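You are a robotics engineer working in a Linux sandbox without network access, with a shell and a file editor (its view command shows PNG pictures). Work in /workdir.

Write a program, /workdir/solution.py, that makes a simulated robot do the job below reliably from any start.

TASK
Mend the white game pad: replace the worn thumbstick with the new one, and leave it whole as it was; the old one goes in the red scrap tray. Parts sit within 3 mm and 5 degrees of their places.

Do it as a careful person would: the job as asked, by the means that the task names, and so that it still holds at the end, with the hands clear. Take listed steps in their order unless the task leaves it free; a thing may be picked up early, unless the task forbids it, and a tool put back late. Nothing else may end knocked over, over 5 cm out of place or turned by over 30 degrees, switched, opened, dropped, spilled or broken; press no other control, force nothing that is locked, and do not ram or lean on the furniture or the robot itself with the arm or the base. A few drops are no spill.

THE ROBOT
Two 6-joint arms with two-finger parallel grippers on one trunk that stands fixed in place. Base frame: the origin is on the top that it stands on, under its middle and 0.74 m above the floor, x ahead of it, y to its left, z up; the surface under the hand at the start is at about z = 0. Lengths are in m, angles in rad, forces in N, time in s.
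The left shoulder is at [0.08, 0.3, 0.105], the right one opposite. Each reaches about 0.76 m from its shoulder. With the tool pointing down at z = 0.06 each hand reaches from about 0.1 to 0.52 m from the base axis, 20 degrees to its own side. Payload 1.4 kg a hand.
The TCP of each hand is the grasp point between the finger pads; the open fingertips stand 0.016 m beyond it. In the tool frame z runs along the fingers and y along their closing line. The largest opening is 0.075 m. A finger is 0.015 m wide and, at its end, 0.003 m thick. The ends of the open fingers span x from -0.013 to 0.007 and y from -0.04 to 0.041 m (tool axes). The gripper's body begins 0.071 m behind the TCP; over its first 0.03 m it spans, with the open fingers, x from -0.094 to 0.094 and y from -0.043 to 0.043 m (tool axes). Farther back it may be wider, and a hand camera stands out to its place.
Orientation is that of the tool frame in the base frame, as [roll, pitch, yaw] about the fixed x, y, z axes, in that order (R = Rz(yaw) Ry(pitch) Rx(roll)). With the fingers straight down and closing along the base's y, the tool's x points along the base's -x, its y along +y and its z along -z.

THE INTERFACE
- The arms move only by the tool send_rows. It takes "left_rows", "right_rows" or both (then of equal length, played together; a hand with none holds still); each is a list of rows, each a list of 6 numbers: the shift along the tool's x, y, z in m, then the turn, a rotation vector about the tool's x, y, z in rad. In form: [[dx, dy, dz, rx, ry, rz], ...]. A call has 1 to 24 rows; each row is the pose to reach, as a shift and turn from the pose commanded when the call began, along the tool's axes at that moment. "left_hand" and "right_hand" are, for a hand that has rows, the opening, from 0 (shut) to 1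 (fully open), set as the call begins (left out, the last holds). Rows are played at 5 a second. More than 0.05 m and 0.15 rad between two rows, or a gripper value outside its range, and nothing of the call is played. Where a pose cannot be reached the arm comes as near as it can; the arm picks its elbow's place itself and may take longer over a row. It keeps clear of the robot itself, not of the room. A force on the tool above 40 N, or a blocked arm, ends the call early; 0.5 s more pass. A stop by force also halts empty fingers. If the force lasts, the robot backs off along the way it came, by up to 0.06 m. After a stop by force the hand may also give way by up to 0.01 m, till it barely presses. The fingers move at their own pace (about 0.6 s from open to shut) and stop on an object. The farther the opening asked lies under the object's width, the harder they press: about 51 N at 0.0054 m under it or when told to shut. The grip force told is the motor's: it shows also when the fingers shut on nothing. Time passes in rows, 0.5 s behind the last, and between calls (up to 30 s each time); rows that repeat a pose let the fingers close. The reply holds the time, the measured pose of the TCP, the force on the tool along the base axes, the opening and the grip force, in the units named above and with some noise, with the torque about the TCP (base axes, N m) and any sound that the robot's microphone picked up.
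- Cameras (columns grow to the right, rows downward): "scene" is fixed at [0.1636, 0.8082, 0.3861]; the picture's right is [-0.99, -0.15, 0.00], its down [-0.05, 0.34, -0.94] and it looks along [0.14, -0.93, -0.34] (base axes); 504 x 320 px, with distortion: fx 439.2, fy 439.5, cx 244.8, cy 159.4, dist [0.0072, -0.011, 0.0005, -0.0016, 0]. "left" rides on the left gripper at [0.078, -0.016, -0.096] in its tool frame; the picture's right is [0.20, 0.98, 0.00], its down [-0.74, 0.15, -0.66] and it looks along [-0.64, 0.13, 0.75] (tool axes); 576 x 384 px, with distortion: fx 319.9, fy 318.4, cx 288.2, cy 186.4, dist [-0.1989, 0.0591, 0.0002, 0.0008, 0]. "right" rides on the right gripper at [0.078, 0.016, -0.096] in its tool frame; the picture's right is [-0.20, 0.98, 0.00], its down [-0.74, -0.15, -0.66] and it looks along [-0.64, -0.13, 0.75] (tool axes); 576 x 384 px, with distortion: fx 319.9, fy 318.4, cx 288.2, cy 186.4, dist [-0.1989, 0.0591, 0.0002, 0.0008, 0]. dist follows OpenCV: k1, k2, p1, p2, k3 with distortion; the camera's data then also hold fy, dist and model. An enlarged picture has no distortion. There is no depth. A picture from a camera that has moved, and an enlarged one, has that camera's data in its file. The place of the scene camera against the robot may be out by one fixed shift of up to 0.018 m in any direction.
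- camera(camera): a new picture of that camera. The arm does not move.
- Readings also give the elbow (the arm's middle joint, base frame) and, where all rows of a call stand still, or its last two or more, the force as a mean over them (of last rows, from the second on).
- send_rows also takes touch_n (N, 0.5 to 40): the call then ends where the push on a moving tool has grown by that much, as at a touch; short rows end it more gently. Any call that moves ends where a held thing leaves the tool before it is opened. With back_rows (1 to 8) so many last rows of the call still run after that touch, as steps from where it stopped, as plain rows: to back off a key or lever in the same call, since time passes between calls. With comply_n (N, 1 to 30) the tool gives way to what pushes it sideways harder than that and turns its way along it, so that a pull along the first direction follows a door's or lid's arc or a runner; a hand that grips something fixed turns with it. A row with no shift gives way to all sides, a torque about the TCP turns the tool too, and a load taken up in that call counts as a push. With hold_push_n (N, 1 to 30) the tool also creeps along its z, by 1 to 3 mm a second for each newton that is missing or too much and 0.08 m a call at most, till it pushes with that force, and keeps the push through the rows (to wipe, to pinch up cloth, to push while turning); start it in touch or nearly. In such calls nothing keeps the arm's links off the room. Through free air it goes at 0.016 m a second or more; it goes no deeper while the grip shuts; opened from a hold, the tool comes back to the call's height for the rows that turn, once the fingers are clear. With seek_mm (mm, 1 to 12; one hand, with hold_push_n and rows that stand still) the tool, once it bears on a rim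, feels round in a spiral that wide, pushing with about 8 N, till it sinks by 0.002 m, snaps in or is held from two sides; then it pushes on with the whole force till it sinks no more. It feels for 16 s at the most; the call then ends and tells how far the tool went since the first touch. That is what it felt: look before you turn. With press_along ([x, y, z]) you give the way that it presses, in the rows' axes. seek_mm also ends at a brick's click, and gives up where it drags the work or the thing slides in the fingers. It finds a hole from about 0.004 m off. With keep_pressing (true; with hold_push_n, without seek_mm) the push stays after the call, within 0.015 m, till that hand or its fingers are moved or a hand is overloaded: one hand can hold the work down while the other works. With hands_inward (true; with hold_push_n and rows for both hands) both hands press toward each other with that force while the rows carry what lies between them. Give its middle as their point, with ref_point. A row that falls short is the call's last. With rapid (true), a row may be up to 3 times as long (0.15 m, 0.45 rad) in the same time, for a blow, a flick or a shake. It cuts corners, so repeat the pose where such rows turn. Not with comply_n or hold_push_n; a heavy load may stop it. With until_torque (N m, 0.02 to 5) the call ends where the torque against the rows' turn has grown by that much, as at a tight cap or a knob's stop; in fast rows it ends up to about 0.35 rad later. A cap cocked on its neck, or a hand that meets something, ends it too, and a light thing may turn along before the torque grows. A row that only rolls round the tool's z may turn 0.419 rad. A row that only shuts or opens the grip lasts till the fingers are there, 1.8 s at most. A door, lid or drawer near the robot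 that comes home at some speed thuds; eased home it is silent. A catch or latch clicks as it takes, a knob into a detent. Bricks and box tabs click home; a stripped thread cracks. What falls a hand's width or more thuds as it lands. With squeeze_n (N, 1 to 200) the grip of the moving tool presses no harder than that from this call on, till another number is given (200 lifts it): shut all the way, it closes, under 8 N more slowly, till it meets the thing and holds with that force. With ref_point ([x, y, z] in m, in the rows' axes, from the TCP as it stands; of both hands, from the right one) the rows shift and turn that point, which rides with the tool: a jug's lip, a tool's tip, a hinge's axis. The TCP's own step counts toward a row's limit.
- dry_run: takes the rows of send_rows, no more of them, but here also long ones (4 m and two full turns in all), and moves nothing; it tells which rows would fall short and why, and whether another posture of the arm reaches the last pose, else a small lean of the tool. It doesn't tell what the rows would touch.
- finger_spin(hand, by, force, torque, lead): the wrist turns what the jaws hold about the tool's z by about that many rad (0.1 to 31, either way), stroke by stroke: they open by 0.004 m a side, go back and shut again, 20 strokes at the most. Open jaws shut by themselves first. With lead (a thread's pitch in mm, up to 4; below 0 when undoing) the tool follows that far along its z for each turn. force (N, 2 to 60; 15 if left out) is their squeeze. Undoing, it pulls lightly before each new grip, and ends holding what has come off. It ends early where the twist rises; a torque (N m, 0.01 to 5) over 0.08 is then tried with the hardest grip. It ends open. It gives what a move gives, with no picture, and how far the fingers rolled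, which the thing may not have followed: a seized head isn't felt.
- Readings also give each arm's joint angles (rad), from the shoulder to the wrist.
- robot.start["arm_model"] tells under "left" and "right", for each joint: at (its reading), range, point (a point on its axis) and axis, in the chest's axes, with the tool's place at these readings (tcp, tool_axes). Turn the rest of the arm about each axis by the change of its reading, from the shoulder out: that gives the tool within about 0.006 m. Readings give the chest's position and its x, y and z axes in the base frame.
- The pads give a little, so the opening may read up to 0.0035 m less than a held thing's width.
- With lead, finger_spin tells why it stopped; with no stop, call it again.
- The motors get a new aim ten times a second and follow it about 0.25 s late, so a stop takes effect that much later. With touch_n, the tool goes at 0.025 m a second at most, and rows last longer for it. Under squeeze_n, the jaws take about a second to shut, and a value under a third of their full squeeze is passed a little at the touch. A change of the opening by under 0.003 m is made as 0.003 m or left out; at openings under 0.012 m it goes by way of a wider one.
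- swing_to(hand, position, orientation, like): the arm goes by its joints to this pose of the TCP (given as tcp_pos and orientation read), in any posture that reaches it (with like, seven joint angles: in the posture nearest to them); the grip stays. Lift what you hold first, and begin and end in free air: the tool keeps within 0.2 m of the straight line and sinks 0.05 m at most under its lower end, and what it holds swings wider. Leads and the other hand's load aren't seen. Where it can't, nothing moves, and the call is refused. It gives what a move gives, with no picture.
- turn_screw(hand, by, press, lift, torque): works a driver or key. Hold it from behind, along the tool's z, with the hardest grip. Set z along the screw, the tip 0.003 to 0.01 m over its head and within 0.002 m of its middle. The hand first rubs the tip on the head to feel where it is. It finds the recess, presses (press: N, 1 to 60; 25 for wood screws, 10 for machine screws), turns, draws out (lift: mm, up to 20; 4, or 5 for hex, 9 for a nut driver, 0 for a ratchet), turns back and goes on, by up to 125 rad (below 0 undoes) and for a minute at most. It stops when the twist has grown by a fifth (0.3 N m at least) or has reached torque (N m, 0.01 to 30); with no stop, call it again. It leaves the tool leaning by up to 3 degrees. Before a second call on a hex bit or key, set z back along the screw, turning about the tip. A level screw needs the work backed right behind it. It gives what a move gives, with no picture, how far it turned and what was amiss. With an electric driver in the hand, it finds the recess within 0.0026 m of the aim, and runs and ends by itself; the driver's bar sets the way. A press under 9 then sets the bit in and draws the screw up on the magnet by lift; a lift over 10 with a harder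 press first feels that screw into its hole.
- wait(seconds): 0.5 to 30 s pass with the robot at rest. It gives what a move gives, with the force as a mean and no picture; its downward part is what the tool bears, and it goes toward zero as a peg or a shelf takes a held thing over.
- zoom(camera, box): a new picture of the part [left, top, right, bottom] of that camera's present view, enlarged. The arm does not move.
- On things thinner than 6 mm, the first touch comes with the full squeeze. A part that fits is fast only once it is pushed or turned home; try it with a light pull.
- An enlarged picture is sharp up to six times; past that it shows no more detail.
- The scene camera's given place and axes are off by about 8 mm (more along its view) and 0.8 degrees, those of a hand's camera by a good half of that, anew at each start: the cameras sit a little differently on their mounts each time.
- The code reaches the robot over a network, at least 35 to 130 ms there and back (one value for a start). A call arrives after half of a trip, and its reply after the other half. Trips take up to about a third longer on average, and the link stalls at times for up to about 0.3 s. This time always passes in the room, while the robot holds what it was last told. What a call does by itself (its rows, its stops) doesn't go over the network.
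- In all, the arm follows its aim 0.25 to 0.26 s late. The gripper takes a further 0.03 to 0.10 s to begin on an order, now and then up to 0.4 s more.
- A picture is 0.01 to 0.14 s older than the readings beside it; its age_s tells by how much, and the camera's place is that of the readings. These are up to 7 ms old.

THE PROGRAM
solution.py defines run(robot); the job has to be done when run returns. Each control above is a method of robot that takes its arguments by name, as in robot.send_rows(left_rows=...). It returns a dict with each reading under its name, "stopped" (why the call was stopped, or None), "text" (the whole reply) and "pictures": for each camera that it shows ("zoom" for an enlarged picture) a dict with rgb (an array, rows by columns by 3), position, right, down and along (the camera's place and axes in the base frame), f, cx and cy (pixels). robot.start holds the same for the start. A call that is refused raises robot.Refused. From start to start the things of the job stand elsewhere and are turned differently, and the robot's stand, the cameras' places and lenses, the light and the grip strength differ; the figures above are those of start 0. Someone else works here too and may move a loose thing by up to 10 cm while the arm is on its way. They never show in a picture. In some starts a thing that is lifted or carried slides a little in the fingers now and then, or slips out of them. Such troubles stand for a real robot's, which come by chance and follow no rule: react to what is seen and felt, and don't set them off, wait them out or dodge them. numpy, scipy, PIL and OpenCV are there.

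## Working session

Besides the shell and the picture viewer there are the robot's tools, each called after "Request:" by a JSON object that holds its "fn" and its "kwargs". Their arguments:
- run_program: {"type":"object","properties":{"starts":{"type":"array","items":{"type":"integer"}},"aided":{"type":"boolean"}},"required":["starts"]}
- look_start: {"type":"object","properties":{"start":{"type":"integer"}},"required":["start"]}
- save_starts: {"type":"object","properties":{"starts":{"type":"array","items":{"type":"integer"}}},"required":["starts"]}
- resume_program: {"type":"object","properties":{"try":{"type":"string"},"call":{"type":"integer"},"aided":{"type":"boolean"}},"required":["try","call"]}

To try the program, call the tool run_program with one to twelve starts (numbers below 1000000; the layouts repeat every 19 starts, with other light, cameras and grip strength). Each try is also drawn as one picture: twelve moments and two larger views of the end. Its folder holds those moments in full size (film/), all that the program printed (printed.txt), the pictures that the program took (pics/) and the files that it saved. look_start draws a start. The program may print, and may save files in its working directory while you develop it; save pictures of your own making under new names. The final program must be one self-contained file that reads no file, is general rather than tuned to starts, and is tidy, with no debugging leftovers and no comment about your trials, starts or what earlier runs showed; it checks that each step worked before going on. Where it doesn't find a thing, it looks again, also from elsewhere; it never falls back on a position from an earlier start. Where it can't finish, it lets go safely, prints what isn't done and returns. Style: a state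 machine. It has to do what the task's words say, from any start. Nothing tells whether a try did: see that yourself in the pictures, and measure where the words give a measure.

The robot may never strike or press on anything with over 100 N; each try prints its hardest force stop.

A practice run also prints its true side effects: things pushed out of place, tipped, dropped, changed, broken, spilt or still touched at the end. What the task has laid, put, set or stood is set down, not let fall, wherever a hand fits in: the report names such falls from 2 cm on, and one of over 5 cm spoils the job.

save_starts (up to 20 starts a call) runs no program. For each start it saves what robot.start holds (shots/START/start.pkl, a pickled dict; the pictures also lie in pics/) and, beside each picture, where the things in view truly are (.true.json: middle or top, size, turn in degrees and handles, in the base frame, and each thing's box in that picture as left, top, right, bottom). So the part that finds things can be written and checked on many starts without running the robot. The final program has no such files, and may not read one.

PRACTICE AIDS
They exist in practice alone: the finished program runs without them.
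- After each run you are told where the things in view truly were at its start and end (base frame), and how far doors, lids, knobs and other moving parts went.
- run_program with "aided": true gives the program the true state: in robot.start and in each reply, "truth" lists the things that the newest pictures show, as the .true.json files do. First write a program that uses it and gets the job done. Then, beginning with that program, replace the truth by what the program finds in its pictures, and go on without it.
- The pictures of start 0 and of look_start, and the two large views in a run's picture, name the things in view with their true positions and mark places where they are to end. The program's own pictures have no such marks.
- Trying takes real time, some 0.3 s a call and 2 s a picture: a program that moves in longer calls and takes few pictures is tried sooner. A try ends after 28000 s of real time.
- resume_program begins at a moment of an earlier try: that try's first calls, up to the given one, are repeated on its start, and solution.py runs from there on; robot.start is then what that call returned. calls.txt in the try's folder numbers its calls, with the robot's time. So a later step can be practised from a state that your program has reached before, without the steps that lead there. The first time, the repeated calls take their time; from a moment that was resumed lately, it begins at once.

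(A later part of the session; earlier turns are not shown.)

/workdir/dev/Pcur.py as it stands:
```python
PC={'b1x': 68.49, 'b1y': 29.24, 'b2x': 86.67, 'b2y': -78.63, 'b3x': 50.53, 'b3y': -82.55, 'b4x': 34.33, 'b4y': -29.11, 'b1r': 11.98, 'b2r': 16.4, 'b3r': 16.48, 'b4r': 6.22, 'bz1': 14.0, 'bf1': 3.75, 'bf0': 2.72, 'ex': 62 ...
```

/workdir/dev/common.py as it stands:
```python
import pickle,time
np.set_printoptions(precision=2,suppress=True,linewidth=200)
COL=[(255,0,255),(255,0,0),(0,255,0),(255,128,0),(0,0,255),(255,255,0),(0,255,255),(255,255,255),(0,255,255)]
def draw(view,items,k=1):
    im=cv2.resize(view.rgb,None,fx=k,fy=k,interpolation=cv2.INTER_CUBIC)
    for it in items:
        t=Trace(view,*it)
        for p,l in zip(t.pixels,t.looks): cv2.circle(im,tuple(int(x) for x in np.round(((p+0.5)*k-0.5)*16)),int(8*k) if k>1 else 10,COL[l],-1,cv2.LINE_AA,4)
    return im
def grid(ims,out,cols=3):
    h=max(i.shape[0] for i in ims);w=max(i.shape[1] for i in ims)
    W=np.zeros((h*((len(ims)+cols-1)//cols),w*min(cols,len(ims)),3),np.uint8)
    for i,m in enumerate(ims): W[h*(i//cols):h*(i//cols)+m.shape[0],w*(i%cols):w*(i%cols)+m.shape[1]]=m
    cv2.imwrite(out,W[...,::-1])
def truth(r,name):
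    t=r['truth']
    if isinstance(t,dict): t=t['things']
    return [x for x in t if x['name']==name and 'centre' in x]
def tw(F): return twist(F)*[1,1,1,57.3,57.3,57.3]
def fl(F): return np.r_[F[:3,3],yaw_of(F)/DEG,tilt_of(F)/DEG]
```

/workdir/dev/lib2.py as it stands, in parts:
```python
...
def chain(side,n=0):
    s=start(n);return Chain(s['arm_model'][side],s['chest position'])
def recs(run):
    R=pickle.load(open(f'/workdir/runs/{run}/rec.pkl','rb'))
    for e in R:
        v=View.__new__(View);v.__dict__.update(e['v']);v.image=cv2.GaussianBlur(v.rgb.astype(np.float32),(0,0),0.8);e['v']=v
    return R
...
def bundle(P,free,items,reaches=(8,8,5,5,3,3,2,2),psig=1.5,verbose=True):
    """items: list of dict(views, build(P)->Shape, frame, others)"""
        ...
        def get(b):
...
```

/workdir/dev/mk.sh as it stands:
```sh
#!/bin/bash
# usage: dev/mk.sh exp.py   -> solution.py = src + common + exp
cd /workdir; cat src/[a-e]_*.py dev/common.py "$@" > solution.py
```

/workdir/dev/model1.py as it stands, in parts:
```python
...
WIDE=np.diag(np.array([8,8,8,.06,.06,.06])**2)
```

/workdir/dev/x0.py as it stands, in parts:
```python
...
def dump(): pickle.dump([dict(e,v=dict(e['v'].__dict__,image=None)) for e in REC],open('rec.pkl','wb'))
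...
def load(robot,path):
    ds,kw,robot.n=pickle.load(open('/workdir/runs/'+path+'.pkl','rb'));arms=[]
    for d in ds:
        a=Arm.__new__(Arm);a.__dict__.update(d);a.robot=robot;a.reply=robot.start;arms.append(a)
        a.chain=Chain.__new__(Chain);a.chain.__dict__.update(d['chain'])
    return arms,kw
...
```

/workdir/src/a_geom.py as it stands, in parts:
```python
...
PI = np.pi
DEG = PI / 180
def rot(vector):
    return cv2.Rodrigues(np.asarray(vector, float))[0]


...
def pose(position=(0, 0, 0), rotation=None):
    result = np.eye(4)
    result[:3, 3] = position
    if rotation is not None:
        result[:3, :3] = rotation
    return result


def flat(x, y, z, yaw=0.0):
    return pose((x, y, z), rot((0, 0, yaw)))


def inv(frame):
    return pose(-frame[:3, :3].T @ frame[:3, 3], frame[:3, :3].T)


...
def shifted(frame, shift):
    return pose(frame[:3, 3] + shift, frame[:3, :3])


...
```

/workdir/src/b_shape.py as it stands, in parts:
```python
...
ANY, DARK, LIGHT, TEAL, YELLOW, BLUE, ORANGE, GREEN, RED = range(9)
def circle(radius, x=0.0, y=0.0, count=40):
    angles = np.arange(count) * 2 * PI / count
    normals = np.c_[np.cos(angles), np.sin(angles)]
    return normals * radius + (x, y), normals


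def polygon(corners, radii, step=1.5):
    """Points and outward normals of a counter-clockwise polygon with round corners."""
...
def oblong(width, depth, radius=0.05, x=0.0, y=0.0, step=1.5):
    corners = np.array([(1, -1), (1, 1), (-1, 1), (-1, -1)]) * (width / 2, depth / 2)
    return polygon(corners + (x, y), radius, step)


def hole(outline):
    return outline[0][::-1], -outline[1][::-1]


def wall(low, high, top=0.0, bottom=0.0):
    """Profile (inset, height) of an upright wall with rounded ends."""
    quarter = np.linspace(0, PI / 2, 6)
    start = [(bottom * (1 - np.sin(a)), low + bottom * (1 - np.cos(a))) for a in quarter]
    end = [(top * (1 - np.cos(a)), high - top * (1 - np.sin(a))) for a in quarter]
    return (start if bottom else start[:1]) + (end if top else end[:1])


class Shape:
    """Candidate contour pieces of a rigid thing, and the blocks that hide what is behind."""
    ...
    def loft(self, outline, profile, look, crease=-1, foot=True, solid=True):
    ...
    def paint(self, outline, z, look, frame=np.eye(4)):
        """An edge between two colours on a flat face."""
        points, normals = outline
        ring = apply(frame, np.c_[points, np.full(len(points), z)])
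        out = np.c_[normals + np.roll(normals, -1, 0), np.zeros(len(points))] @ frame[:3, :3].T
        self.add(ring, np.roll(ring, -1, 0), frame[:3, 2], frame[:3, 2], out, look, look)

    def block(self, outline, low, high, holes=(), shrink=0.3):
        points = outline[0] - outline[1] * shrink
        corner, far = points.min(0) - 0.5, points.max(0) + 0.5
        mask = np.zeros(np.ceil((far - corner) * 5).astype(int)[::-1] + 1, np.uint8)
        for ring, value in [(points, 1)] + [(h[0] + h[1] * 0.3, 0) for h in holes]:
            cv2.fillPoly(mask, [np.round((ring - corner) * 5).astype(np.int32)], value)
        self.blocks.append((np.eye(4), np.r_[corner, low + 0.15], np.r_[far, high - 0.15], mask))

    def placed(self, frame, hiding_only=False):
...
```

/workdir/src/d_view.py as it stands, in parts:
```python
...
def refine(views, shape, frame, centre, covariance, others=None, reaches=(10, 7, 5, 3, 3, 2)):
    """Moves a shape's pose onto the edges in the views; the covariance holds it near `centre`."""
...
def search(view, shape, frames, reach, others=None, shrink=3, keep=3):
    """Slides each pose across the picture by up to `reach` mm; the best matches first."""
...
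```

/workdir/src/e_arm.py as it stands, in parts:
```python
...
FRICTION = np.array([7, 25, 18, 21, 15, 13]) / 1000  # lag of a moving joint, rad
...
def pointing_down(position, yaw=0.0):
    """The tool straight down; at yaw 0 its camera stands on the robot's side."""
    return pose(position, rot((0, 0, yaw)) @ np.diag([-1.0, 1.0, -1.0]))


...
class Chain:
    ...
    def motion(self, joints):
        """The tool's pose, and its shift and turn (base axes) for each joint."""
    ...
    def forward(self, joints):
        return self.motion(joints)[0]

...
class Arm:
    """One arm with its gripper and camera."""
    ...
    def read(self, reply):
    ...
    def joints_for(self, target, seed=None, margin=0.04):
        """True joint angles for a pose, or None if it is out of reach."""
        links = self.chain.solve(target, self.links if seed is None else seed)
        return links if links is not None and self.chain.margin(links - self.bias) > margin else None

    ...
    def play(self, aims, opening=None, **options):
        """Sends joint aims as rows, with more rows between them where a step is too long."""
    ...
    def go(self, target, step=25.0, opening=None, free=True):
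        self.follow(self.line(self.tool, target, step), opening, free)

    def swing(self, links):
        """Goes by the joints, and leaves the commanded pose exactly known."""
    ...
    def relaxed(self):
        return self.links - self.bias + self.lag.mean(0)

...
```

View /workdir/dev/m.png

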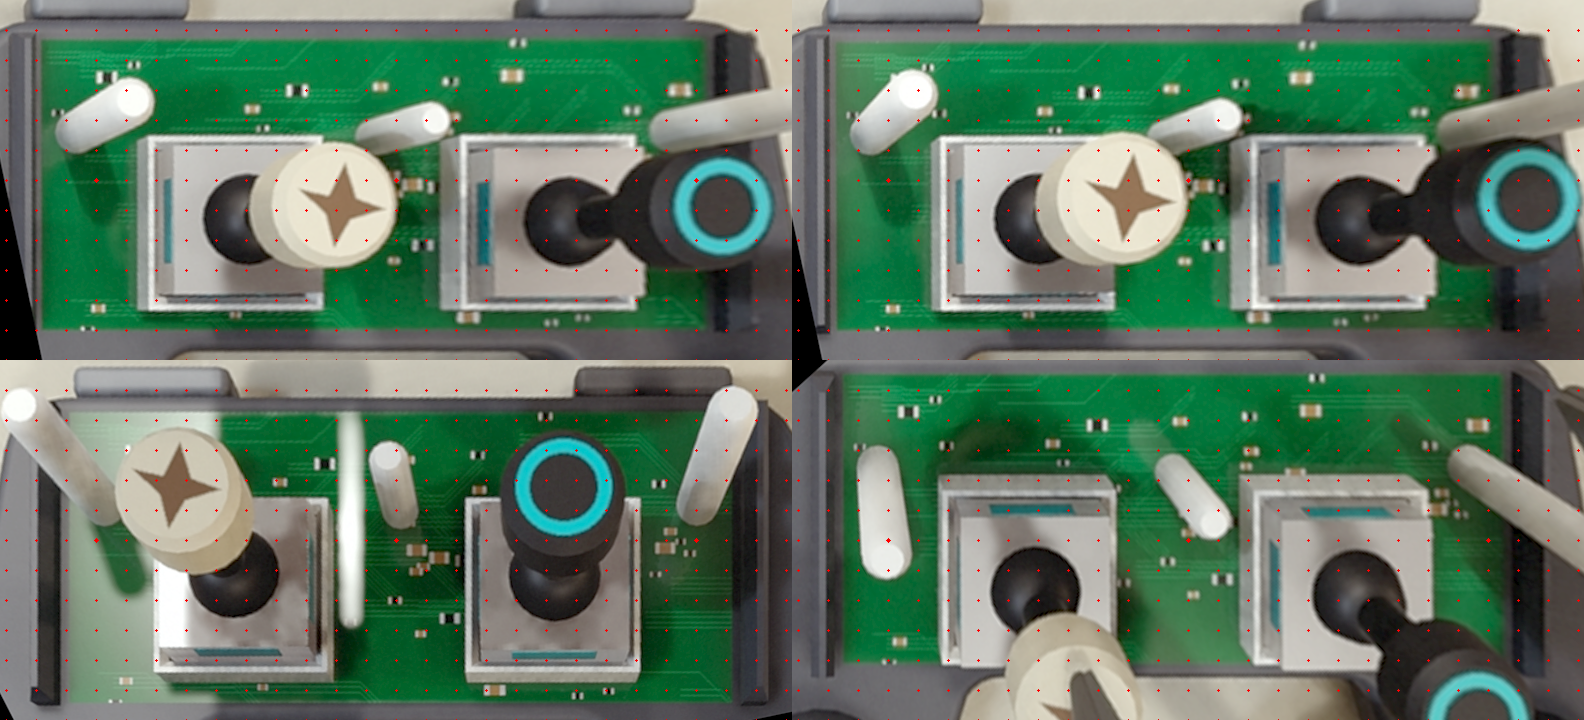

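```bash
cd /workdir && cat > dev/model2.py <<'EOF'
P0=dict(PC,so=29,si=26,sz=21,mr=3,my=8,mz=34,mc=2,mi=1.2,rx=62,rw=3,rd=50,rz=21,ry=0,
  tb=24,th=10.3,td=7.45,tdz=12,tn=3,tc=8.43,tc0=32.2,tc1=41.1,tcf=1.75,tr1=6.42,tr0=4.5,trz=41.4,tsw=13.7,tsh=4.35,tsy=7.45,tz=14,wx=0,wy=0,gx=0,gy=0)
def m_body(P):
    s=Shape()
    c=[(P['b4x'],P['b4y']),(P['b3x'],P['b3y']),(P['b2x'],P['b2y']),(P['b1x'],P['b1y'])]
    r=[P['b4r'],P['b3r'],P['b2r'],P['b1r']]
    s.loft(polygon(c+[(-x,y) for x,y in c[::-1]],r+r[::-1],2.5),wall(0,P['bz1'],P['bf1'],P['bf0']),DARK,foot=False)
    for k in(-1,1):
        s.block(oblong(28,38,13,k*P['ex'],P['ey']),14,26)
        s.loft(oblong(P['uw'],P['ud'],1.5,k*P['ux'],P['uy']),wall(P['uz0'],P['uz1'],P['uf'],P['uf']),DARK,foot=False)
        s.block(oblong(P['rw'],P['rd'],0.1,k*P['rx'],0),14,P['rz'])
        s.loft(circle(P['pr'],k*P['px'],P['py'],24),[(0,P['oz']),(0,P['pz']-P['pc']),(P['pi'],P['pz'])],LIGHT)
        o=oblong(P['so'],P['so'],0.05,k*P['sx'],P['sy'],1.2);h=oblong(P['si'],P['si'],0.05,k*P['sx'],P['sy'],1.2)
        s.loft(o,wall(P['oz'],P['sz']),LIGHT,solid=False)
        s.loft(hole(h),wall(P['oz'],P['sz']),LIGHT,crease=LIGHT,foot=False,solid=False)
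        s.block(o,14,P['sz'],[h])
    s.loft(circle(P['mr'],0,P['my'],24),[(0,P['oz']),(0,P['mz']-P['mc']),(P['mi'],P['mz'])],LIGHT)
    s.paint(oblong(P['ow'],P['od'],0.1,0,P['oy'],2),P['oz'],GREEN)
    return s
def m_stick(P,worn):
    shape = Shape()
    shape.loft(oblong(P['tb'], P['tb'], step=1), wall(0, P['th']), ANY, crease=ANY)
    for k in range(4):
        side = pose(rotation=rot((0, 0, k * PI / 2)) @ rot((PI / 2, 0, 0)))
        shape.paint(oblong(P['tsw'], P['tsh'], y=P['tsy'], step=0.7), P['tb']/2, TEAL, side)
    shape.loft(circle(P['td'], count=32), wall(P['th'], P['tdz']), DARK)
    shape.loft(circle(P['tn'], count=24), wall(16, P['tc0']), DARK, foot=False)
    shape.loft(circle(P['tc']), wall(P['tc0'], P['tc1'], P['tcf']), ANY if worn else DARK, foot=False)
    if not worn:
        shape.paint(circle(P['tr1']), P['trz'], TEAL)
        shape.paint(hole(circle(P['tr0'])), P['trz'], TEAL)
    return shape
def m_sticks(P): return m_stick(P,1).placed(flat(-P['sx']+P['wx'],P['sy']+P['wy'],P['tz']))+m_stick(P,0).placed(flat(P['sx']+P['gx'],P['sy']+P['gy'],P['tz']))
def m_bare(P): return m_body(P)+m_sticks(P)
EOF
cat > dev/t17.py <<'EOF'
exec(open('dev/lib2.py').read());exec(open('dev/model1.py').read());exec(open('dev/Pcur.py').read());exec(open('dev/model2.py').read())
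R=recs('026_start2');S=m_bare(P0);items=[]
for i in list(range(27,39)):
    e=R[i];v=e['v'];g=e.get('guess',e.get('frame'));st=search(v,S,[shifted(g,v.camera[:3,2]*d) for d in(-6,0,6)],12)
    f=max((refine([v],S,s,g,WIDE) for s in st),key=lambda f:f.score);print(round(f.score,2),tw(inv(g)@f.frame))
    if i<36: items.append(dict(views=[v],build=m_bare,frame=f.frame))
free='so si sz mr my mz mc mi pr px py pz pc pi sy oz ow od oy th td tdz tc tc0 tc1 trz tsy wx wy gx gy tb b1x b1y b2x b2y b3x b3y b4x b4y uy ux'.split()
P=bundle(P0,free,items,reaches=(8,6,5,5,4,3,3,2,2))
pickle.dump((P,[it['frame'] for it in items]),open('dev/P3.pkl','wb'));S=m_bare(P)
grid([draw(items[i]['views'][0],[(S,items[i]['frame'])],1.5) for i in(1,3,5,7)],'dev/m.png',2)
EOF
python3 dev/t17.py; python3 -c "
import json
t=json.load(open('shots/2/pics/000_left.true.json'));print(t if not isinstance(t,dict) else t.keys())
t=json.load(open('shots/2/pics/000_scene.true.json'))
for x in (t['things'] if isinstance(t,dict) else t): print(x)" | cut -c1-260
```

```text
0.62 [-1.    0.24  0.43  0.05  0.18  0.08]
0.56 [-0.9   0.22  0.35  0.06  0.17  0.06]
0.59 [ 0.07  0.29  0.78 -0.   -0.13 -0.01]
0.56 [ 0.2   0.28  1.01  0.01 -0.13 -0.01]
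0.58 [-2.13 -0.57  0.35 -0.24  0.7   0.21]
0.48 [-2.07 -0.67  0.54 -0.23  0.58  0.2 ]
0.61 [ 0.82 -0.87  0.14 -0.14 -0.25  0.11]
0.58 [ 0.74 -0.83  0.34 -0.04 -0.09  0.08]
0.65 [-0.03  0.01  0.04  0.04  0.04  0.03]
0.63 [-0.06 -0.   -0.02  0.04  0.16  0.03]
0.63 [-0.05 -0.02  0.04  0.01  0.06  0.03]
0.65 [-0.07  0.01  0.11  0.09  0.06  0.04]
so=29.13(0.04) si=26.99(0.04) sz=19.62(0.07) mr=3.10(0.04) my=8.15(0.53) mz=32.98(0.92) mc=2.21(0.93) mi=1.24(0.60) pr=3.62(0.02) px=50.99(0.04) py=9.10(0.53) pz=45.40(0.74) pc=1.90(0.75) pi=1.26(0.60) sy=-6.93(0.53) oz=13.82(1.50) ow=120.42(1.50) od=49.71(1.50) oy=0.02(1.50) th=10.50(0.07) td=7.38(0.03) tdz=10.72(0.19) tc=8.51(0.03) tc0=32.02(0.12) tc1=40.97(0.12) trz=41.30(0.09) tsy=8.67(0.10) wx=0.14(0.03) wy=0.26(0.03) gx=0.09(0.03) gy=-0.20(0.03) tb=24.24(0.03) b1x=67.95(0.06) b1y=28.93(0.53) b2x=86.22(0.17) b2y=-80.20(0.99) b3x=49.63(0.18) b3y=-80.54(0.76) b4x=34.05(0.05) b4y=-28.89(0.53) uy=31.29(0.53) ux=44.03(0.06) medres 0.15705590658782212
dict_keys(['time_s', 'things'])
{'name': 'game pad body', 'centre': [0.354, 0.169, 0.029], 'size': [0.162, 0.115, 0.046], 'yaw': -81.0, 'tilt': 0, 'foot_top_z': [0.006, 0.052], 'box': [87, 233, 151, 293]}
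{'name': 'thumbstick', 'centre': [0.225, -0.095, 0.027], 'size': [0.024, 0.024, 0.042], 'yaw': -90.0, 'tilt': 0, 'foot_top_z': [0.006, 0.048], 'box': [295, 215, 313, 241]}
{'name': 'thumbstick', 'centre': [0.373, 0.146, 0.041], 'size': [0.024, 0.024, 0.042], 'yaw': -81.0, 'tilt': 0, 'foot_top_z': [0.02, 0.062], 'box': [141, 222, 149, 235]}
{'name': 'stick bracket', 'centre': [0.374, 0.172, 0.029], 'size': [0.084, 0.044, 0.008], 'yaw': -81.0, 'tilt': 0, 'foot_top_z': [0.025, 0.033]}
{'name': 'face plate', 'centre': [0.376, 0.172, 0.033], 'size': [0.132, 0.058, 0.026], 'yaw': -81.0, 'tilt': 0, 'foot_top_z': [0.02, 0.046], 'box': [86, 225, 150, 270]}
{'name': 'direction cross', 'centre': [0.377, 0.224, 0.051], 'size': [0.023, 0.023, 0.01], 'yaw': -81.0, 'tilt': 0, 'foot_top_z': [0.046, 0.056], 'box': [94, 237, 109, 249]}
{'name': 'button disc', 'centre': [0.393, 0.123, 0.052], 'size': [0.024, 0.024, 0.011], 'yaw': -81.0, 'tilt': 0, 'foot_top_z': [0.046, 0.057]}
{'name': 'worn thumbstick', 'centre': [0.365, 0.197, 0.041], 'size': [0.024, 0.024, 0.042], 'yaw': -81.0, 'tilt': 0, 'foot_top_z': [0.02, 0.062], 'box': [116, 232, 127, 246]}
{'name': 'red scrap tray', 'centre': [0.305, -0.19, 0.019], 'size': [0.1, 0.09, 0.026], 'yaw': -90.0, 'tilt': 0, 'foot_top_z': [0.006, 0.032], 'box': [266, 197, 326, 226]}
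{'name': 'beige work mat', 'centre': [0.305, 0.065, 0.003], 'size': [0.66, 0.3, 0.006], 'yaw': -90.0, 'tilt': 0, 'foot_top_z': [0.0, 0.006], 'box': [-19, 197, 379, 326]}
{'name': 'white usb plug', 'centre': [0.386, 0.55, 0.006], 'size': [0.017, 0.011, 0.048], 'yaw': -180.0, 'tilt': 90, 'foot_top_z': [0.0, 0.011]}
{'name': 'white usb plug', 'centre': [0.424, 0.55, 0.006], 'size': [0.017, 0.011, 0.048], 'yaw': 180.0, 'tilt': 90, 'foot_top_z': [0.0, 0.011]}
{'name': 'black video plug', 'centre': [0.349, 0.55, 0.006], 'size': [0.02, 0.012, 0.048], 'yaw': 180.0, 'tilt': 90, 'foot_top_z': [0.0, 0.012]}
{'name': 'blue usb plug', 'centre': [0.461, 0.55, 0.006], 'size': [0.017, 0.011, 0.048], 'yaw': -180.0, 'tilt': 90, 'foot_top_z': [0.0, 0.011]}
{'name': 'blue usb plug', 'centre': [0.499, 0.55, 0.006], 'size': [0.017, 0.011, 0.048], 'yaw': 180.0, 'tilt': 90, 'foot_top_z': [0.0, 0.011]}
{'name': 'game pad leaflet', 'centre': [0.619, -0.033, 0.133], 'size': [0.42, 0.193, 0.265], 'yaw': -83.0, 'tilt': 0, 'foot_top_z': [0.0, 0.265], 'box': [35, 88, 231, 243]}
```

View /workdir/dev/m.png

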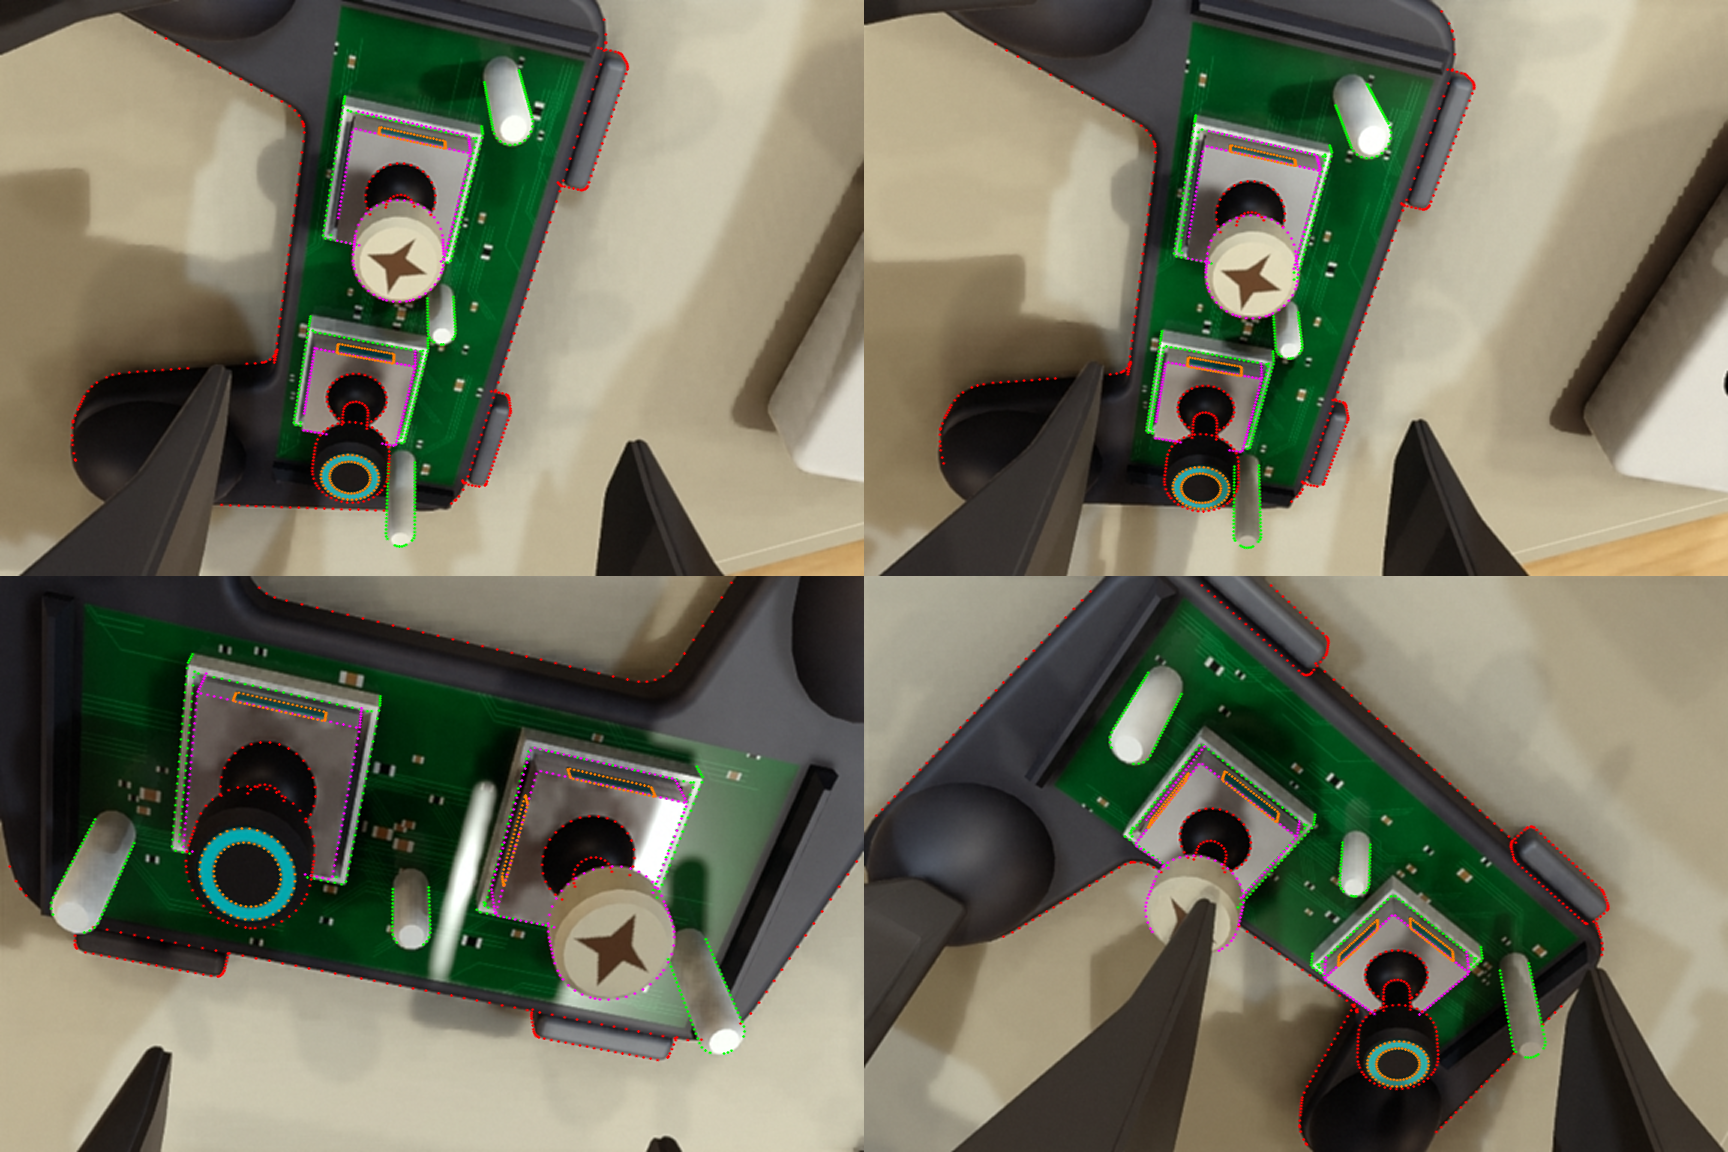

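```bash
cd /workdir && cat > dev/x11.py <<'EOF'
def main(robot):
    (L,R),k=load(robot,'026_start2/s13');F,G=k['F'],k['G']
    np.set_printoptions(precision=1)
    print('lag',L.lag*1000,'links',L.links/DEG);print(L.chain.motion(L.links)[1][:3]/1000)
    for j in (0,2,3,4,1):
        for sgn in (1,-1):
            base=L.relaxed();L.play([base]*2);q0=L.joints.copy();out=[]
            lead=L.lag[int(sgn>0),j]-sgn*(0.004 if j==0 else 0.008)
            for i in range(13):
                a=base.copy();a[j]=q0[j]+lead+sgn*i*(0.001 if j==0 else 0.0015);L.play([a])
                out.append('%.1f:%.1f'%((a[j]-q0[j])*1000,(L.joints[j]-q0[j])*1000))
            print(j+1,' '.join(out),'others',(L.joints-q0)*1000)
EOF
dev/mk.sh dev/x0.py dev/x11.py
```

```text
(no output)
```

Request:
{"fn": "resume_program", "kwargs": {"try": "026_start2", "call": 337, "aided": true}}

```text
start 2: the program ran to its end; ended at 499 s after 140 calls; force stops 0; side effects: gamepad worn is still touched; gamepad bracket is still touched; picture: runs/027_start2/film.png
truly, at the start (base frame, m): game pad body middle [0.354, 0.169, 0.029], turned -81.0 degrees; thumbstick middle [0.225, -0.095, 0.027], turned -90.0 degrees; thumbstick middle [0.373, 0.146, 0.041], turned -81.0 degrees; stick bracket middle [0.374, 0.172, 0.029], turned -81.0 degrees; face plate middle [0.376, 0.172, 0.033], turned -81.0 degrees; direction cross middle [0.377, 0.224, 0.051], turned -81.0 degrees; button disc middle [0.393, 0.123, 0.052], turned -81.0 degrees; worn thumbstick middle [0.365, 0.197, 0.041], turned -81.0 degrees; red scrap tray middle [0.305, -0.19, 0.019], turned -90.0 degrees; beige work mat middle [0.305, 0.065, 0.003], turned -90.0 degrees; white usb plug middle [0.386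, 0.55, 0.006], turned -180.0 degrees; white usb plug middle [0.424, 0.55, 0.006], turned 180.0 degrees; black video plug middle [0.349, 0.55, 0.006], turned 180.0 degrees; blue usb plug middle [0.461, 0.55, 0.006], turned -180.0 degrees; blue usb plug middle [0.499, 0.55, 0.006], turned 180.0 degrees; game pad leaflet middle [0.619, -0.033, 0.133], turned -83.0 degrees
truly, at the end (base frame, m): game pad body middle [0.307, 0.059, 0.029], turned -34.0 degrees; thumbstick middle [0.225, -0.095, 0.027], turned -90.0 degrees; thumbstick middle [0.338, 0.057, 0.041], turned -34.0 degrees; stick bracket middle [0.306, 0.054, 0.042], turned -34.0 degrees; lock cap middle [0.259, 0.277, 0.011], turned -64.0 degrees; face plate middle [0.355, 0.2, 0.019], turned -34.0 degrees; direction cross middle [0.243, 0.182, 0.011], turned -34.0 degrees; button disc middle [0.236, 0.232, 0.011], turned -34.0 degrees; worn thumbstick middle [0.276, 0.061, 0.038], turned -34.0 degrees; red scrap tray top [0.305, -0.19, 0.01], turned -90.0 degrees; beige work mat middle [0.305, 0.065, 0.003], turned -90.0 degrees; red scrap tray middle [0.305, -0.19, 0.019], turned -90.0 degrees; game pad leaflet middle [0.619, -0.033, 0.133], turned -83.0 degrees
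lag [[ -6.3 -29.9 -23.3 -22.  -11.1 -18.3]
 [  5.6  22.   14.3  26.6  13.5  12.4]] links [42.5 21.1 82.7 76.3 90.1  7.4]
[[-0.2  0.  -0.2 -0.2  0.1 -0. ]
 [-0.2 -0.   0.2  0.2  0.1 -0. ]
 [-0.  -0.3 -0.2  0.  -0.  -0. ]]
1 1.6:3.6 2.6:3.9 3.6:3.9 4.6:4.9 5.6:4.9 6.6:5.1 7.6:5.0 8.6:5.6 9.6:5.6 10.6:6.3 11.6:6.3 12.6:6.5 13.6:8.0 others [ 8.  -0.4  1.  -0.6  0.  -0. ]
1 -2.3:0.1 -3.3:0.1 -4.3:-1.4 -5.3:-1.4 -6.3:-1.2 -7.3:-1.4 -8.3:-1.7 -9.3:-3.6 -10.3:-3.2 -11.3:-4.0 -12.3:-3.4 -13.3:-3.8 -14.3:-5.0 others [-5.   5.5  4.3 -3.6  1.1 -0. ]
3 6.3:12.9 7.8:17.4 9.3:26.1 10.8:26.9 12.3:27.2 13.8:27.6 15.3:27.9 16.8:27.9 18.3:31.2 19.8:31.6 21.3:32.8 22.8:35.2 24.3:33.7 others [ 0.2  6.7 33.7 -4.9  1.1 -1.2]
3 -15.3:1.7 -16.8:1.7 -18.3:-0.1 -19.8:-0.5 -21.3:0.3 -22.8:0.7 -24.3:0.3 -25.8:2.9 -27.3:2.4 -28.8:2.9 -30.3:2.5 -31.8:2.4 -33.3:2.4 others [-1.7  5.1  2.4 -4.7 -1.4  0.3]
4 18.6:0.8 20.1:2.7 21.6:2.2 23.1:1.3 24.6:1.3 26.1:0.9 27.6:0.6 29.1:1.3 30.6:1.1 32.1:1.4 33.6:1.4 35.1:5.5 36.6:5.0 others [1.5 3.4 0.7 5.  0.6 1.4]
4 -14.0:0.3 -15.5:-13.4 -17.0:-13.8 -18.5:-14.5 -20.0:-13.0 -21.5:-14.1 -23.0:-13.4 -24.5:-13.6 -26.0:-15.0 -27.5:-17.5 -29.0:-17.8 -30.5:-18.2 -32.0:-16.7 others [ -0.4  10.7  -1.2 -16.7  -1.   -0.3]
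5 5.5:0.0 7.0:-0.1 8.5:0.8 10.0:0.9 11.5:0.9 13.0:1.9 14.5:1.9 16.0:1.9 17.5:2.0 19.0:2.1 20.5:2.2 22.0:4.0 23.5:4.0 others [-0.1  0.7 -0.7  0.6  4.  -0.2]
5 -3.1:0.0 -4.6:-0.0 -6.1:-1.8 -7.6:-1.8 -9.1:-1.8 -10.6:-1.8 -12.1:-1.9 -13.6:-1.9 -15.1:-2.9 -16.6:-2.9 -18.1:-2.9 -19.6:-3.2 -21.1:-3.2 others [-0.4  0.1  0.2  0.2 -3.2  1.6]
2 14.0:0.6 15.5:0.7 17.0:0.4 18.5:0.7 20.0:0.7 21.5:0.7 23.0:1.0 24.5:1.0 26.0:4.7 27.5:6.4 29.0:6.4 30.5:6.4 32.0:6.4 others [ 2.5  6.4 -4.5  4.1 -0.7 -1.6]
2 -21.9:-0.2 -23.4:0.0 -24.9:-0.2 -26.4:-0.3 -27.9:-0.9 -29.4:-0.7 -30.9:-0.2 -32.4:-2.0 -33.9:-2.0 -35.4:-2.3 -36.9:-2.3 -38.4:-0.7 -39.9:-0.7 others [-0.2 -0.7 -1.4  2.1  0.  -0.2]
```

View /workdir/runs/027_start2/film.png

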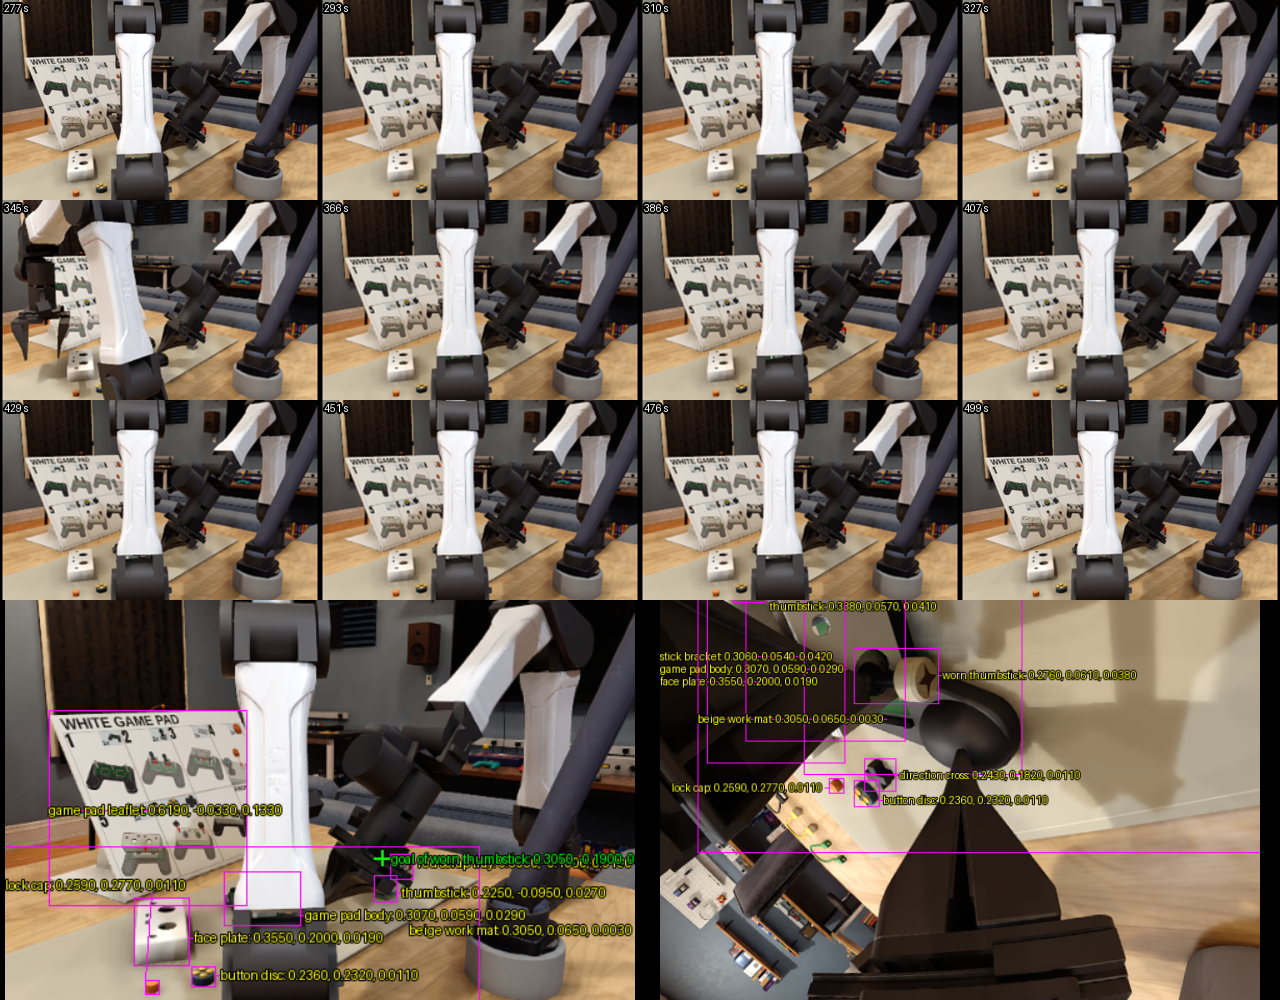

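```bash
cd /workdir && ls runs/027_start2 runs/027_start2/pics | head -30; grep -n -i "stop\|left the" runs/027_start2/calls.txt | head; sed -n 232,242p runs/027_start2/calls.txt | cut -c1-200; sed -n 232,242p runs/026_start2/calls.txt | cut -c1-200; tail -3 runs/026_start2/calls.txt | cut -c1-200;  sed -n 335,340p runs/027_start2/calls.txt | cut -c1-200
```

```text
runs/027_start2:
calls.txt
film
film.png
pics
printed.txt
rec.pkl
solution.py

runs/027_start2/pics:
389_zoom.json
389_zoom.png
232 275.0 s zoom
233 277.1 s send_rows
234 277.2 s zoom
235 277.4 s zoom
236 279.2 s send_rows
237 280.5 s send_rows
238 282.2 s send_rows
239 282.2 s zoom
240 284.2 s send_rows
241 285.9 s send_rows
242 285.9 s zoom
232 275.0 s zoom
233 277.1 s send_rows
234 277.2 s zoom
235 277.4 s zoom
236 279.2 s send_rows
237 280.5 s send_rows
238 282.2 s send_rows
239 282.2 s zoom
240 284.2 s send_rows
241 285.9 s send_rows
242 285.9 s zoom
335 387.0 s zoom
336 388.6 s send_rows
337 388.7 s zoom
335 387.5 s zoom
336 389.1 s send_rows
337 389.1 s zoom
338 390.2 s send_rows
339 391.0 s send_rows
340 391.9 s send_rows
```

```bash
cd /workdir && cat > dev/x11.py <<'EOF'
def main(robot):
    L=Arm(robot,'left');T=pointing_down((300,75,85),-35*DEG)
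    L.swing(L.joints_for(shifted(T,(0,0,20))));L.go(T)
    np.set_printoptions(precision=1)
    for j in (0,2,3,4,1):
        for sgn in (1,-1):
            base=L.relaxed();L.play([base]*2);q0=L.joints.copy();out=[]
            lead=sgn*(FRICTION[j]-(0.004 if j==0 else 0.008))
            for i in range(14):
                a=base.copy();a[j]=q0[j]+lead+sgn*i*(0.001 if j==0 else 0.0015);L.play([a])
                out.append('%.0f:%.1f'%((a[j]-q0[j])*1000,(L.joints[j]-q0[j])*1000))
            print(j+1,' '.join(out),'others',(L.joints-q0)*1000)
EOF
dev/mk.sh dev/x0.py dev/x11.py
```

```text
(no output)
```

Request:
{"fn": "run_program", "kwargs": {"starts": [2], "aided": true}}

```text
start 2: the program ran to its end; ended at 120 s after 152 calls; force stops 0; side effects: none; picture: runs/028_start2/film.png
truly, at the start (base frame, m): game pad body middle [0.354, 0.169, 0.029], turned -81.0 degrees; thumbstick middle [0.225, -0.095, 0.027], turned -90.0 degrees; thumbstick middle [0.373, 0.146, 0.041], turned -81.0 degrees; stick bracket middle [0.374, 0.172, 0.029], turned -81.0 degrees; face plate middle [0.376, 0.172, 0.033], turned -81.0 degrees; direction cross middle [0.377, 0.224, 0.051], turned -81.0 degrees; button disc middle [0.393, 0.123, 0.052], turned -81.0 degrees; worn thumbstick middle [0.365, 0.197, 0.041], turned -81.0 degrees; red scrap tray middle [0.305, -0.19, 0.019], turned -90.0 degrees; beige work mat middle [0.305, 0.065, 0.003], turned -90.0 degrees; white usb plug middle [0.386, 0.55, 0.006], turned -180.0 degrees; white usb plug middle [0.424, 0.55, 0.006], turned 180.0 degrees; black video plug middle [0.349, 0.55, 0.006], turned 180.0 degrees; blue usb plug middle [0.461, 0.55, 0.006], turned -180.0 degrees; blue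 usb plug middle [0.499, 0.55, 0.006], turned 180.0 degrees; game pad leaflet middle [0.619, -0.033, 0.133], turned -83.0 degrees
truly, at the end (base frame, m): game pad body middle [0.354, 0.169, 0.029], turned -81.0 degrees; thumbstick middle [0.225, -0.095, 0.027], turned -90.0 degrees; thumbstick middle [0.373, 0.146, 0.041], turned -81.0 degrees; stick bracket middle [0.374, 0.172, 0.029], turned -81.0 degrees; face plate middle [0.376, 0.172, 0.033], turned -81.0 degrees; direction cross middle [0.377, 0.224, 0.051], turned -81.0 degrees; button disc middle [0.393, 0.123, 0.052], turned -81.0 degrees; worn thumbstick middle [0.365, 0.197, 0.041], turned -81.0 degrees; beige work mat middle [0.305, 0.065, 0.003], turned -90.0 degrees; red scrap tray middle [0.305, -0.19, 0.019], turned -90.0 degrees; game pad leaflet middle [0.619, -0.033, 0.133], turned -83.0 degrees
1 3:1.1 4:1.1 5:1.4 6:1.6 7:1.8 8:2.0 9:1.9 10:2.1 11:4.4 12:4.6 13:4.6 14:4.8 15:3.9 16:6.6 others [ 6.6  0.8 -2.3  1.3 -2.  -0.4]
1 -3:-0.8 -4:-0.9 -5:-0.7 -6:-1.6 -7:-1.3 -8:-2.2 -9:-2.4 -10:-2.7 -11:-5.3 -12:-5.5 -13:-5.5 -14:-8.8 -15:-8.8 -16:-8.8 others [-8.8 -1.3  1.  -2.  -1.7 -1.8]
3 10:0.8 12:1.2 13:0.8 14:1.2 16:6.6 18:6.8 19:9.5 20:10.3 22:16.2 24:14.1 25:14.9 26:15.3 28:17.9 30:20.0 others [ 2.9 -1.2 20.  -1.6  0.9 -1.1]
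3 -10:1.4 -12:-0.3 -13:-1.6 -14:0.4 -16:-2.3 -18:-0.0 -19:-7.5 -20:-7.4 -22:-8.6 -24:-8.6 -25:-8.6 -26:-9.3 -28:-11.9 -30:-14.9 others [ -0.3  -1.4 -14.9  -1.   -0.9   1.7]
4 13:3.3 14:3.3 16:3.2 17:3.3 19:3.6 20:2.7 22:2.7 23:2.7 25:2.6 26:2.9 28:2.4 29:11.1 31:10.8 32:11.2 others [ 2.4 -0.6 -0.5 11.2  0.8 -1.6]
4 -13:-1.7 -14:-4.3 -16:-4.3 -17:-1.8 -19:-4.2 -20:-4.0 -22:-3.9 -23:-3.8 -25:-4.1 -26:-5.3 -28:-5.3 -29:-5.1 -31:-5.1 -32:-5.1 others [ 0.1  0.4 -0.3 -5.1  0.6  0.1]
5 7:2.0 8:2.0 10:2.0 11:2.0 13:2.0 14:3.0 16:5.0 17:5.0 19:5.0 20:5.0 22:7.2 23:9.2 25:10.2 26:10.2 others [-0.8  0.2 -0.3 -0.7 10.2 -0.7]
5 -7:-1.9 -8:-1.9 -10:-1.9 -11:-1.9 -13:-1.9 -14:-1.9 -16:-1.9 -17:-5.9 -19:-5.9 -20:-5.9 -22:-5.9 -23:-6.9 -25:-8.9 -26:-8.9 others [-1.5 -0.1  0.9 -1.9 -8.9  0.5]
2 17:0.9 19:1.2 20:1.4 22:1.5 23:1.2 25:1.2 26:3.9 28:3.9 29:3.9 31:4.0 32:6.2 34:14.8 35:15.1 37:15.1 others [ 2.5 15.1  0.5 -1.3  1.2  0.5]
2 -17:-2.2 -19:-2.5 -20:-2.5 -22:-1.5 -23:-3.6 -25:-3.4 -26:-1.8 -28:-3.0 -29:-3.0 -31:-2.8 -32:-3.4 -34:-2.7 -35:-3.4 -37:-3.4 others [-1.  -3.4 -1.8  0.1 -0.3 -1. ]
```

```bash
cd /workdir && cat > dev/x11.py <<'EOF'
def main(robot):
    L=Arm(robot,'left');T=pointing_down((300,75,85),-35*DEG)
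    L.swing(L.joints_for(shifted(T,(0,0,20))));L.go(T)
    rng=np.random.default_rng(1)
    l0=L.joints_for(T);print('lift10',(L.joints_for(shifted(T,(0,0,10)))-l0)*1000);J=L.chain.motion(l0)[1][:3]/1000;print(J)
    E=np.array([10,-25,-25,25,14,20])/1000
    for name,k,sh in (('slow',1,(.5,.8,.95,1,1)),('step',1,(1,1)),('const',1,(.33,.67,1,1)),('big',2,(.33,.67,1,1)),('bigstep',2,(.5,1,1))):
        lags=[];errs=[];drift=[]
        for i in range(9):
            Tt=shifted(T,rng.normal(0,1,3));l=L.joints_for(Tt);s=np.sign(E)
            back=l+k*E
            L.play([back+s*FRICTION]*2+[back-s*FRICTION*0.7]+[back-x*k*E-s*FRICTION for x in sh])
            lags.append((L.aim-L.joints)*1000);errs.append(L.chain.forward(L.joints)[:3,3]-Tt[:3,3])
            if i%3==0:
                p=L.chain.forward(L.joints)[:3,3];q=L.joints.copy();a=q.copy()
                rows=[]
                for d in (0.0,0.008,0.016,0.016):
                    a=q.copy();a[1]+=FRICTION[1]+d;rows.append(a)
                L.play(rows);drift.append(L.chain.forward(L.joints)[:3,3]-p)
        lags=np.array(lags);errs=np.array(errs)
        c,s_=np.cos(-l0[0]),np.sin(-l0[0]);Rr=np.array([[c,s_,0],[-s_,c,0],[0,0,1]])
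        print(name,'lag',lags.mean(0),'sd',lags.std(0),'err rad/tan/z',(errs@Rr.T).mean(0),(errs@Rr.T).std(0));print('   drift',*(np.array(drift)@Rr.T))
EOF
dev/mk.sh dev/x0.py dev/x11.py
```

```text
(no output)
```

Request:
{"fn": "run_program", "kwargs": {"starts": [2], "aided": true}}

```text
start 2: the program ran to its end; ended at 113 s after 62 calls; force stops 0; side effects: none; picture: runs/029_start2/film.png
truly, at the start (base frame, m): game pad body middle [0.354, 0.169, 0.029], turned -81.0 degrees; thumbstick middle [0.225, -0.095, 0.027], turned -90.0 degrees; thumbstick middle [0.373, 0.146, 0.041], turned -81.0 degrees; stick bracket middle [0.374, 0.172, 0.029], turned -81.0 degrees; face plate middle [0.376, 0.172, 0.033], turned -81.0 degrees; direction cross middle [0.377, 0.224, 0.051], turned -81.0 degrees; button disc middle [0.393, 0.123, 0.052], turned -81.0 degrees; worn thumbstick middle [0.365, 0.197, 0.041], turned -81.0 degrees; red scrap tray middle [0.305, -0.19, 0.019], turned -90.0 degrees; beige work mat middle [0.305, 0.065, 0.003], turned -90.0 degrees; white usb plug middle [0.386, 0.55, 0.006], turned -180.0 degrees; white usb plug middle [0.424, 0.55, 0.006], turned 180.0 degrees; black video plug middle [0.349, 0.55, 0.006], turned 180.0 degrees; blue usb plug middle [0.461, 0.55, 0.006], turned -180.0 degrees; blue usb plug middle [0.499, 0.55, 0.006], turned 180.0 degrees; game pad leaflet middle [0.619, -0.033, 0.133], turned -83.0 degrees
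truly, at the end (base frame, m): game pad body middle [0.354, 0.169, 0.029], turned -81.0 degrees; thumbstick middle [0.225, -0.095, 0.027], turned -90.0 degrees; thumbstick middle [0.373, 0.146, 0.041], turned -81.0 degrees; stick bracket middle [0.374, 0.172, 0.029], turned -81.0 degrees; face plate middle [0.376, 0.172, 0.033], turned -81.0 degrees; direction cross middle [0.377, 0.224, 0.051], turned -81.0 degrees; button disc middle [0.393, 0.123, 0.052], turned -81.0 degrees; worn thumbstick middle [0.365, 0.197, 0.041], turned -81.0 degrees; beige work mat middle [0.305, 0.065, 0.003], turned -90.0 degrees; red scrap tray middle [0.305, -0.19, 0.019], turned -90.0 degrees; game pad leaflet middle [0.619, -0.033, 0.133], turned -83.0 degrees
lift10 [  0.    -2.01 -36.89  38.9   -0.     0.  ]
[[-0.23 -0.01 -0.19 -0.18  0.11 -0.03]
 [-0.24  0.01  0.17  0.16  0.12 -0.04]
 [-0.   -0.31 -0.21  0.04 -0.01 -0.  ]]
slow lag [ -6.62  23.03  12.8  -21.57 -15.88 -16.11] sd [0.96 3.21 3.47 2.17 2.23 3.22] err rad/tan/z [-1.49  0.14 -1.66] [0.55 0.13 0.51]
   drift [-0.51 -0.19 -5.5 ] [-0.42  0.02 -5.4 ] [-0.42  0.16 -5.  ]
step lag [ -6.39  17.88  16.82 -24.39 -15.27 -16.43] sd [2.09 2.89 3.69 2.36 2.36 2.37] err rad/tan/z [-1.2   0.1  -2.29] [0.55 0.56 0.52]
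   drift [-0.49  0.09 -5.3 ] [-0.51 -0.33 -7.1 ] [-1.08 -0.3  -6.3 ]
const lag [ -6.41  21.28  15.66 -23.92 -14.18 -14.01] sd [1.03 3.   5.9  4.42 0.83 1.81] err rad/tan/z [-1.36  0.01 -1.49] [0.68 0.34 0.97]
   drift [-0.5  -0.05 -5.2 ] [-1.21 -0.15 -7.  ] [-0.99  0.05 -5.6 ]
big lag [ -6.33  22.3   14.89 -24.6  -15.   -16.93] sd [0.74 3.78 4.57 2.55 1.12 1.  ] err rad/tan/z [-1.69  0.05 -1.31] [0.66 0.31 0.73]
   drift [-1.   -0.09 -5.7 ] [-0.7   0.18 -5.1 ] [-0.78 -0.03 -5.5 ]
bigstep lag [ -4.57  21.56   8.75 -20.09 -14.25 -14.28] sd [0.91 2.84 4.13 2.77 1.49 2.74] err rad/tan/z [-2.22  0.61 -3.01] [0.73 0.43 0.51]
   drift [-0.84  0.18 -5.  ] [-0.71  0.03 -4.6 ] [-1.   -0.09 -5.6 ]
```

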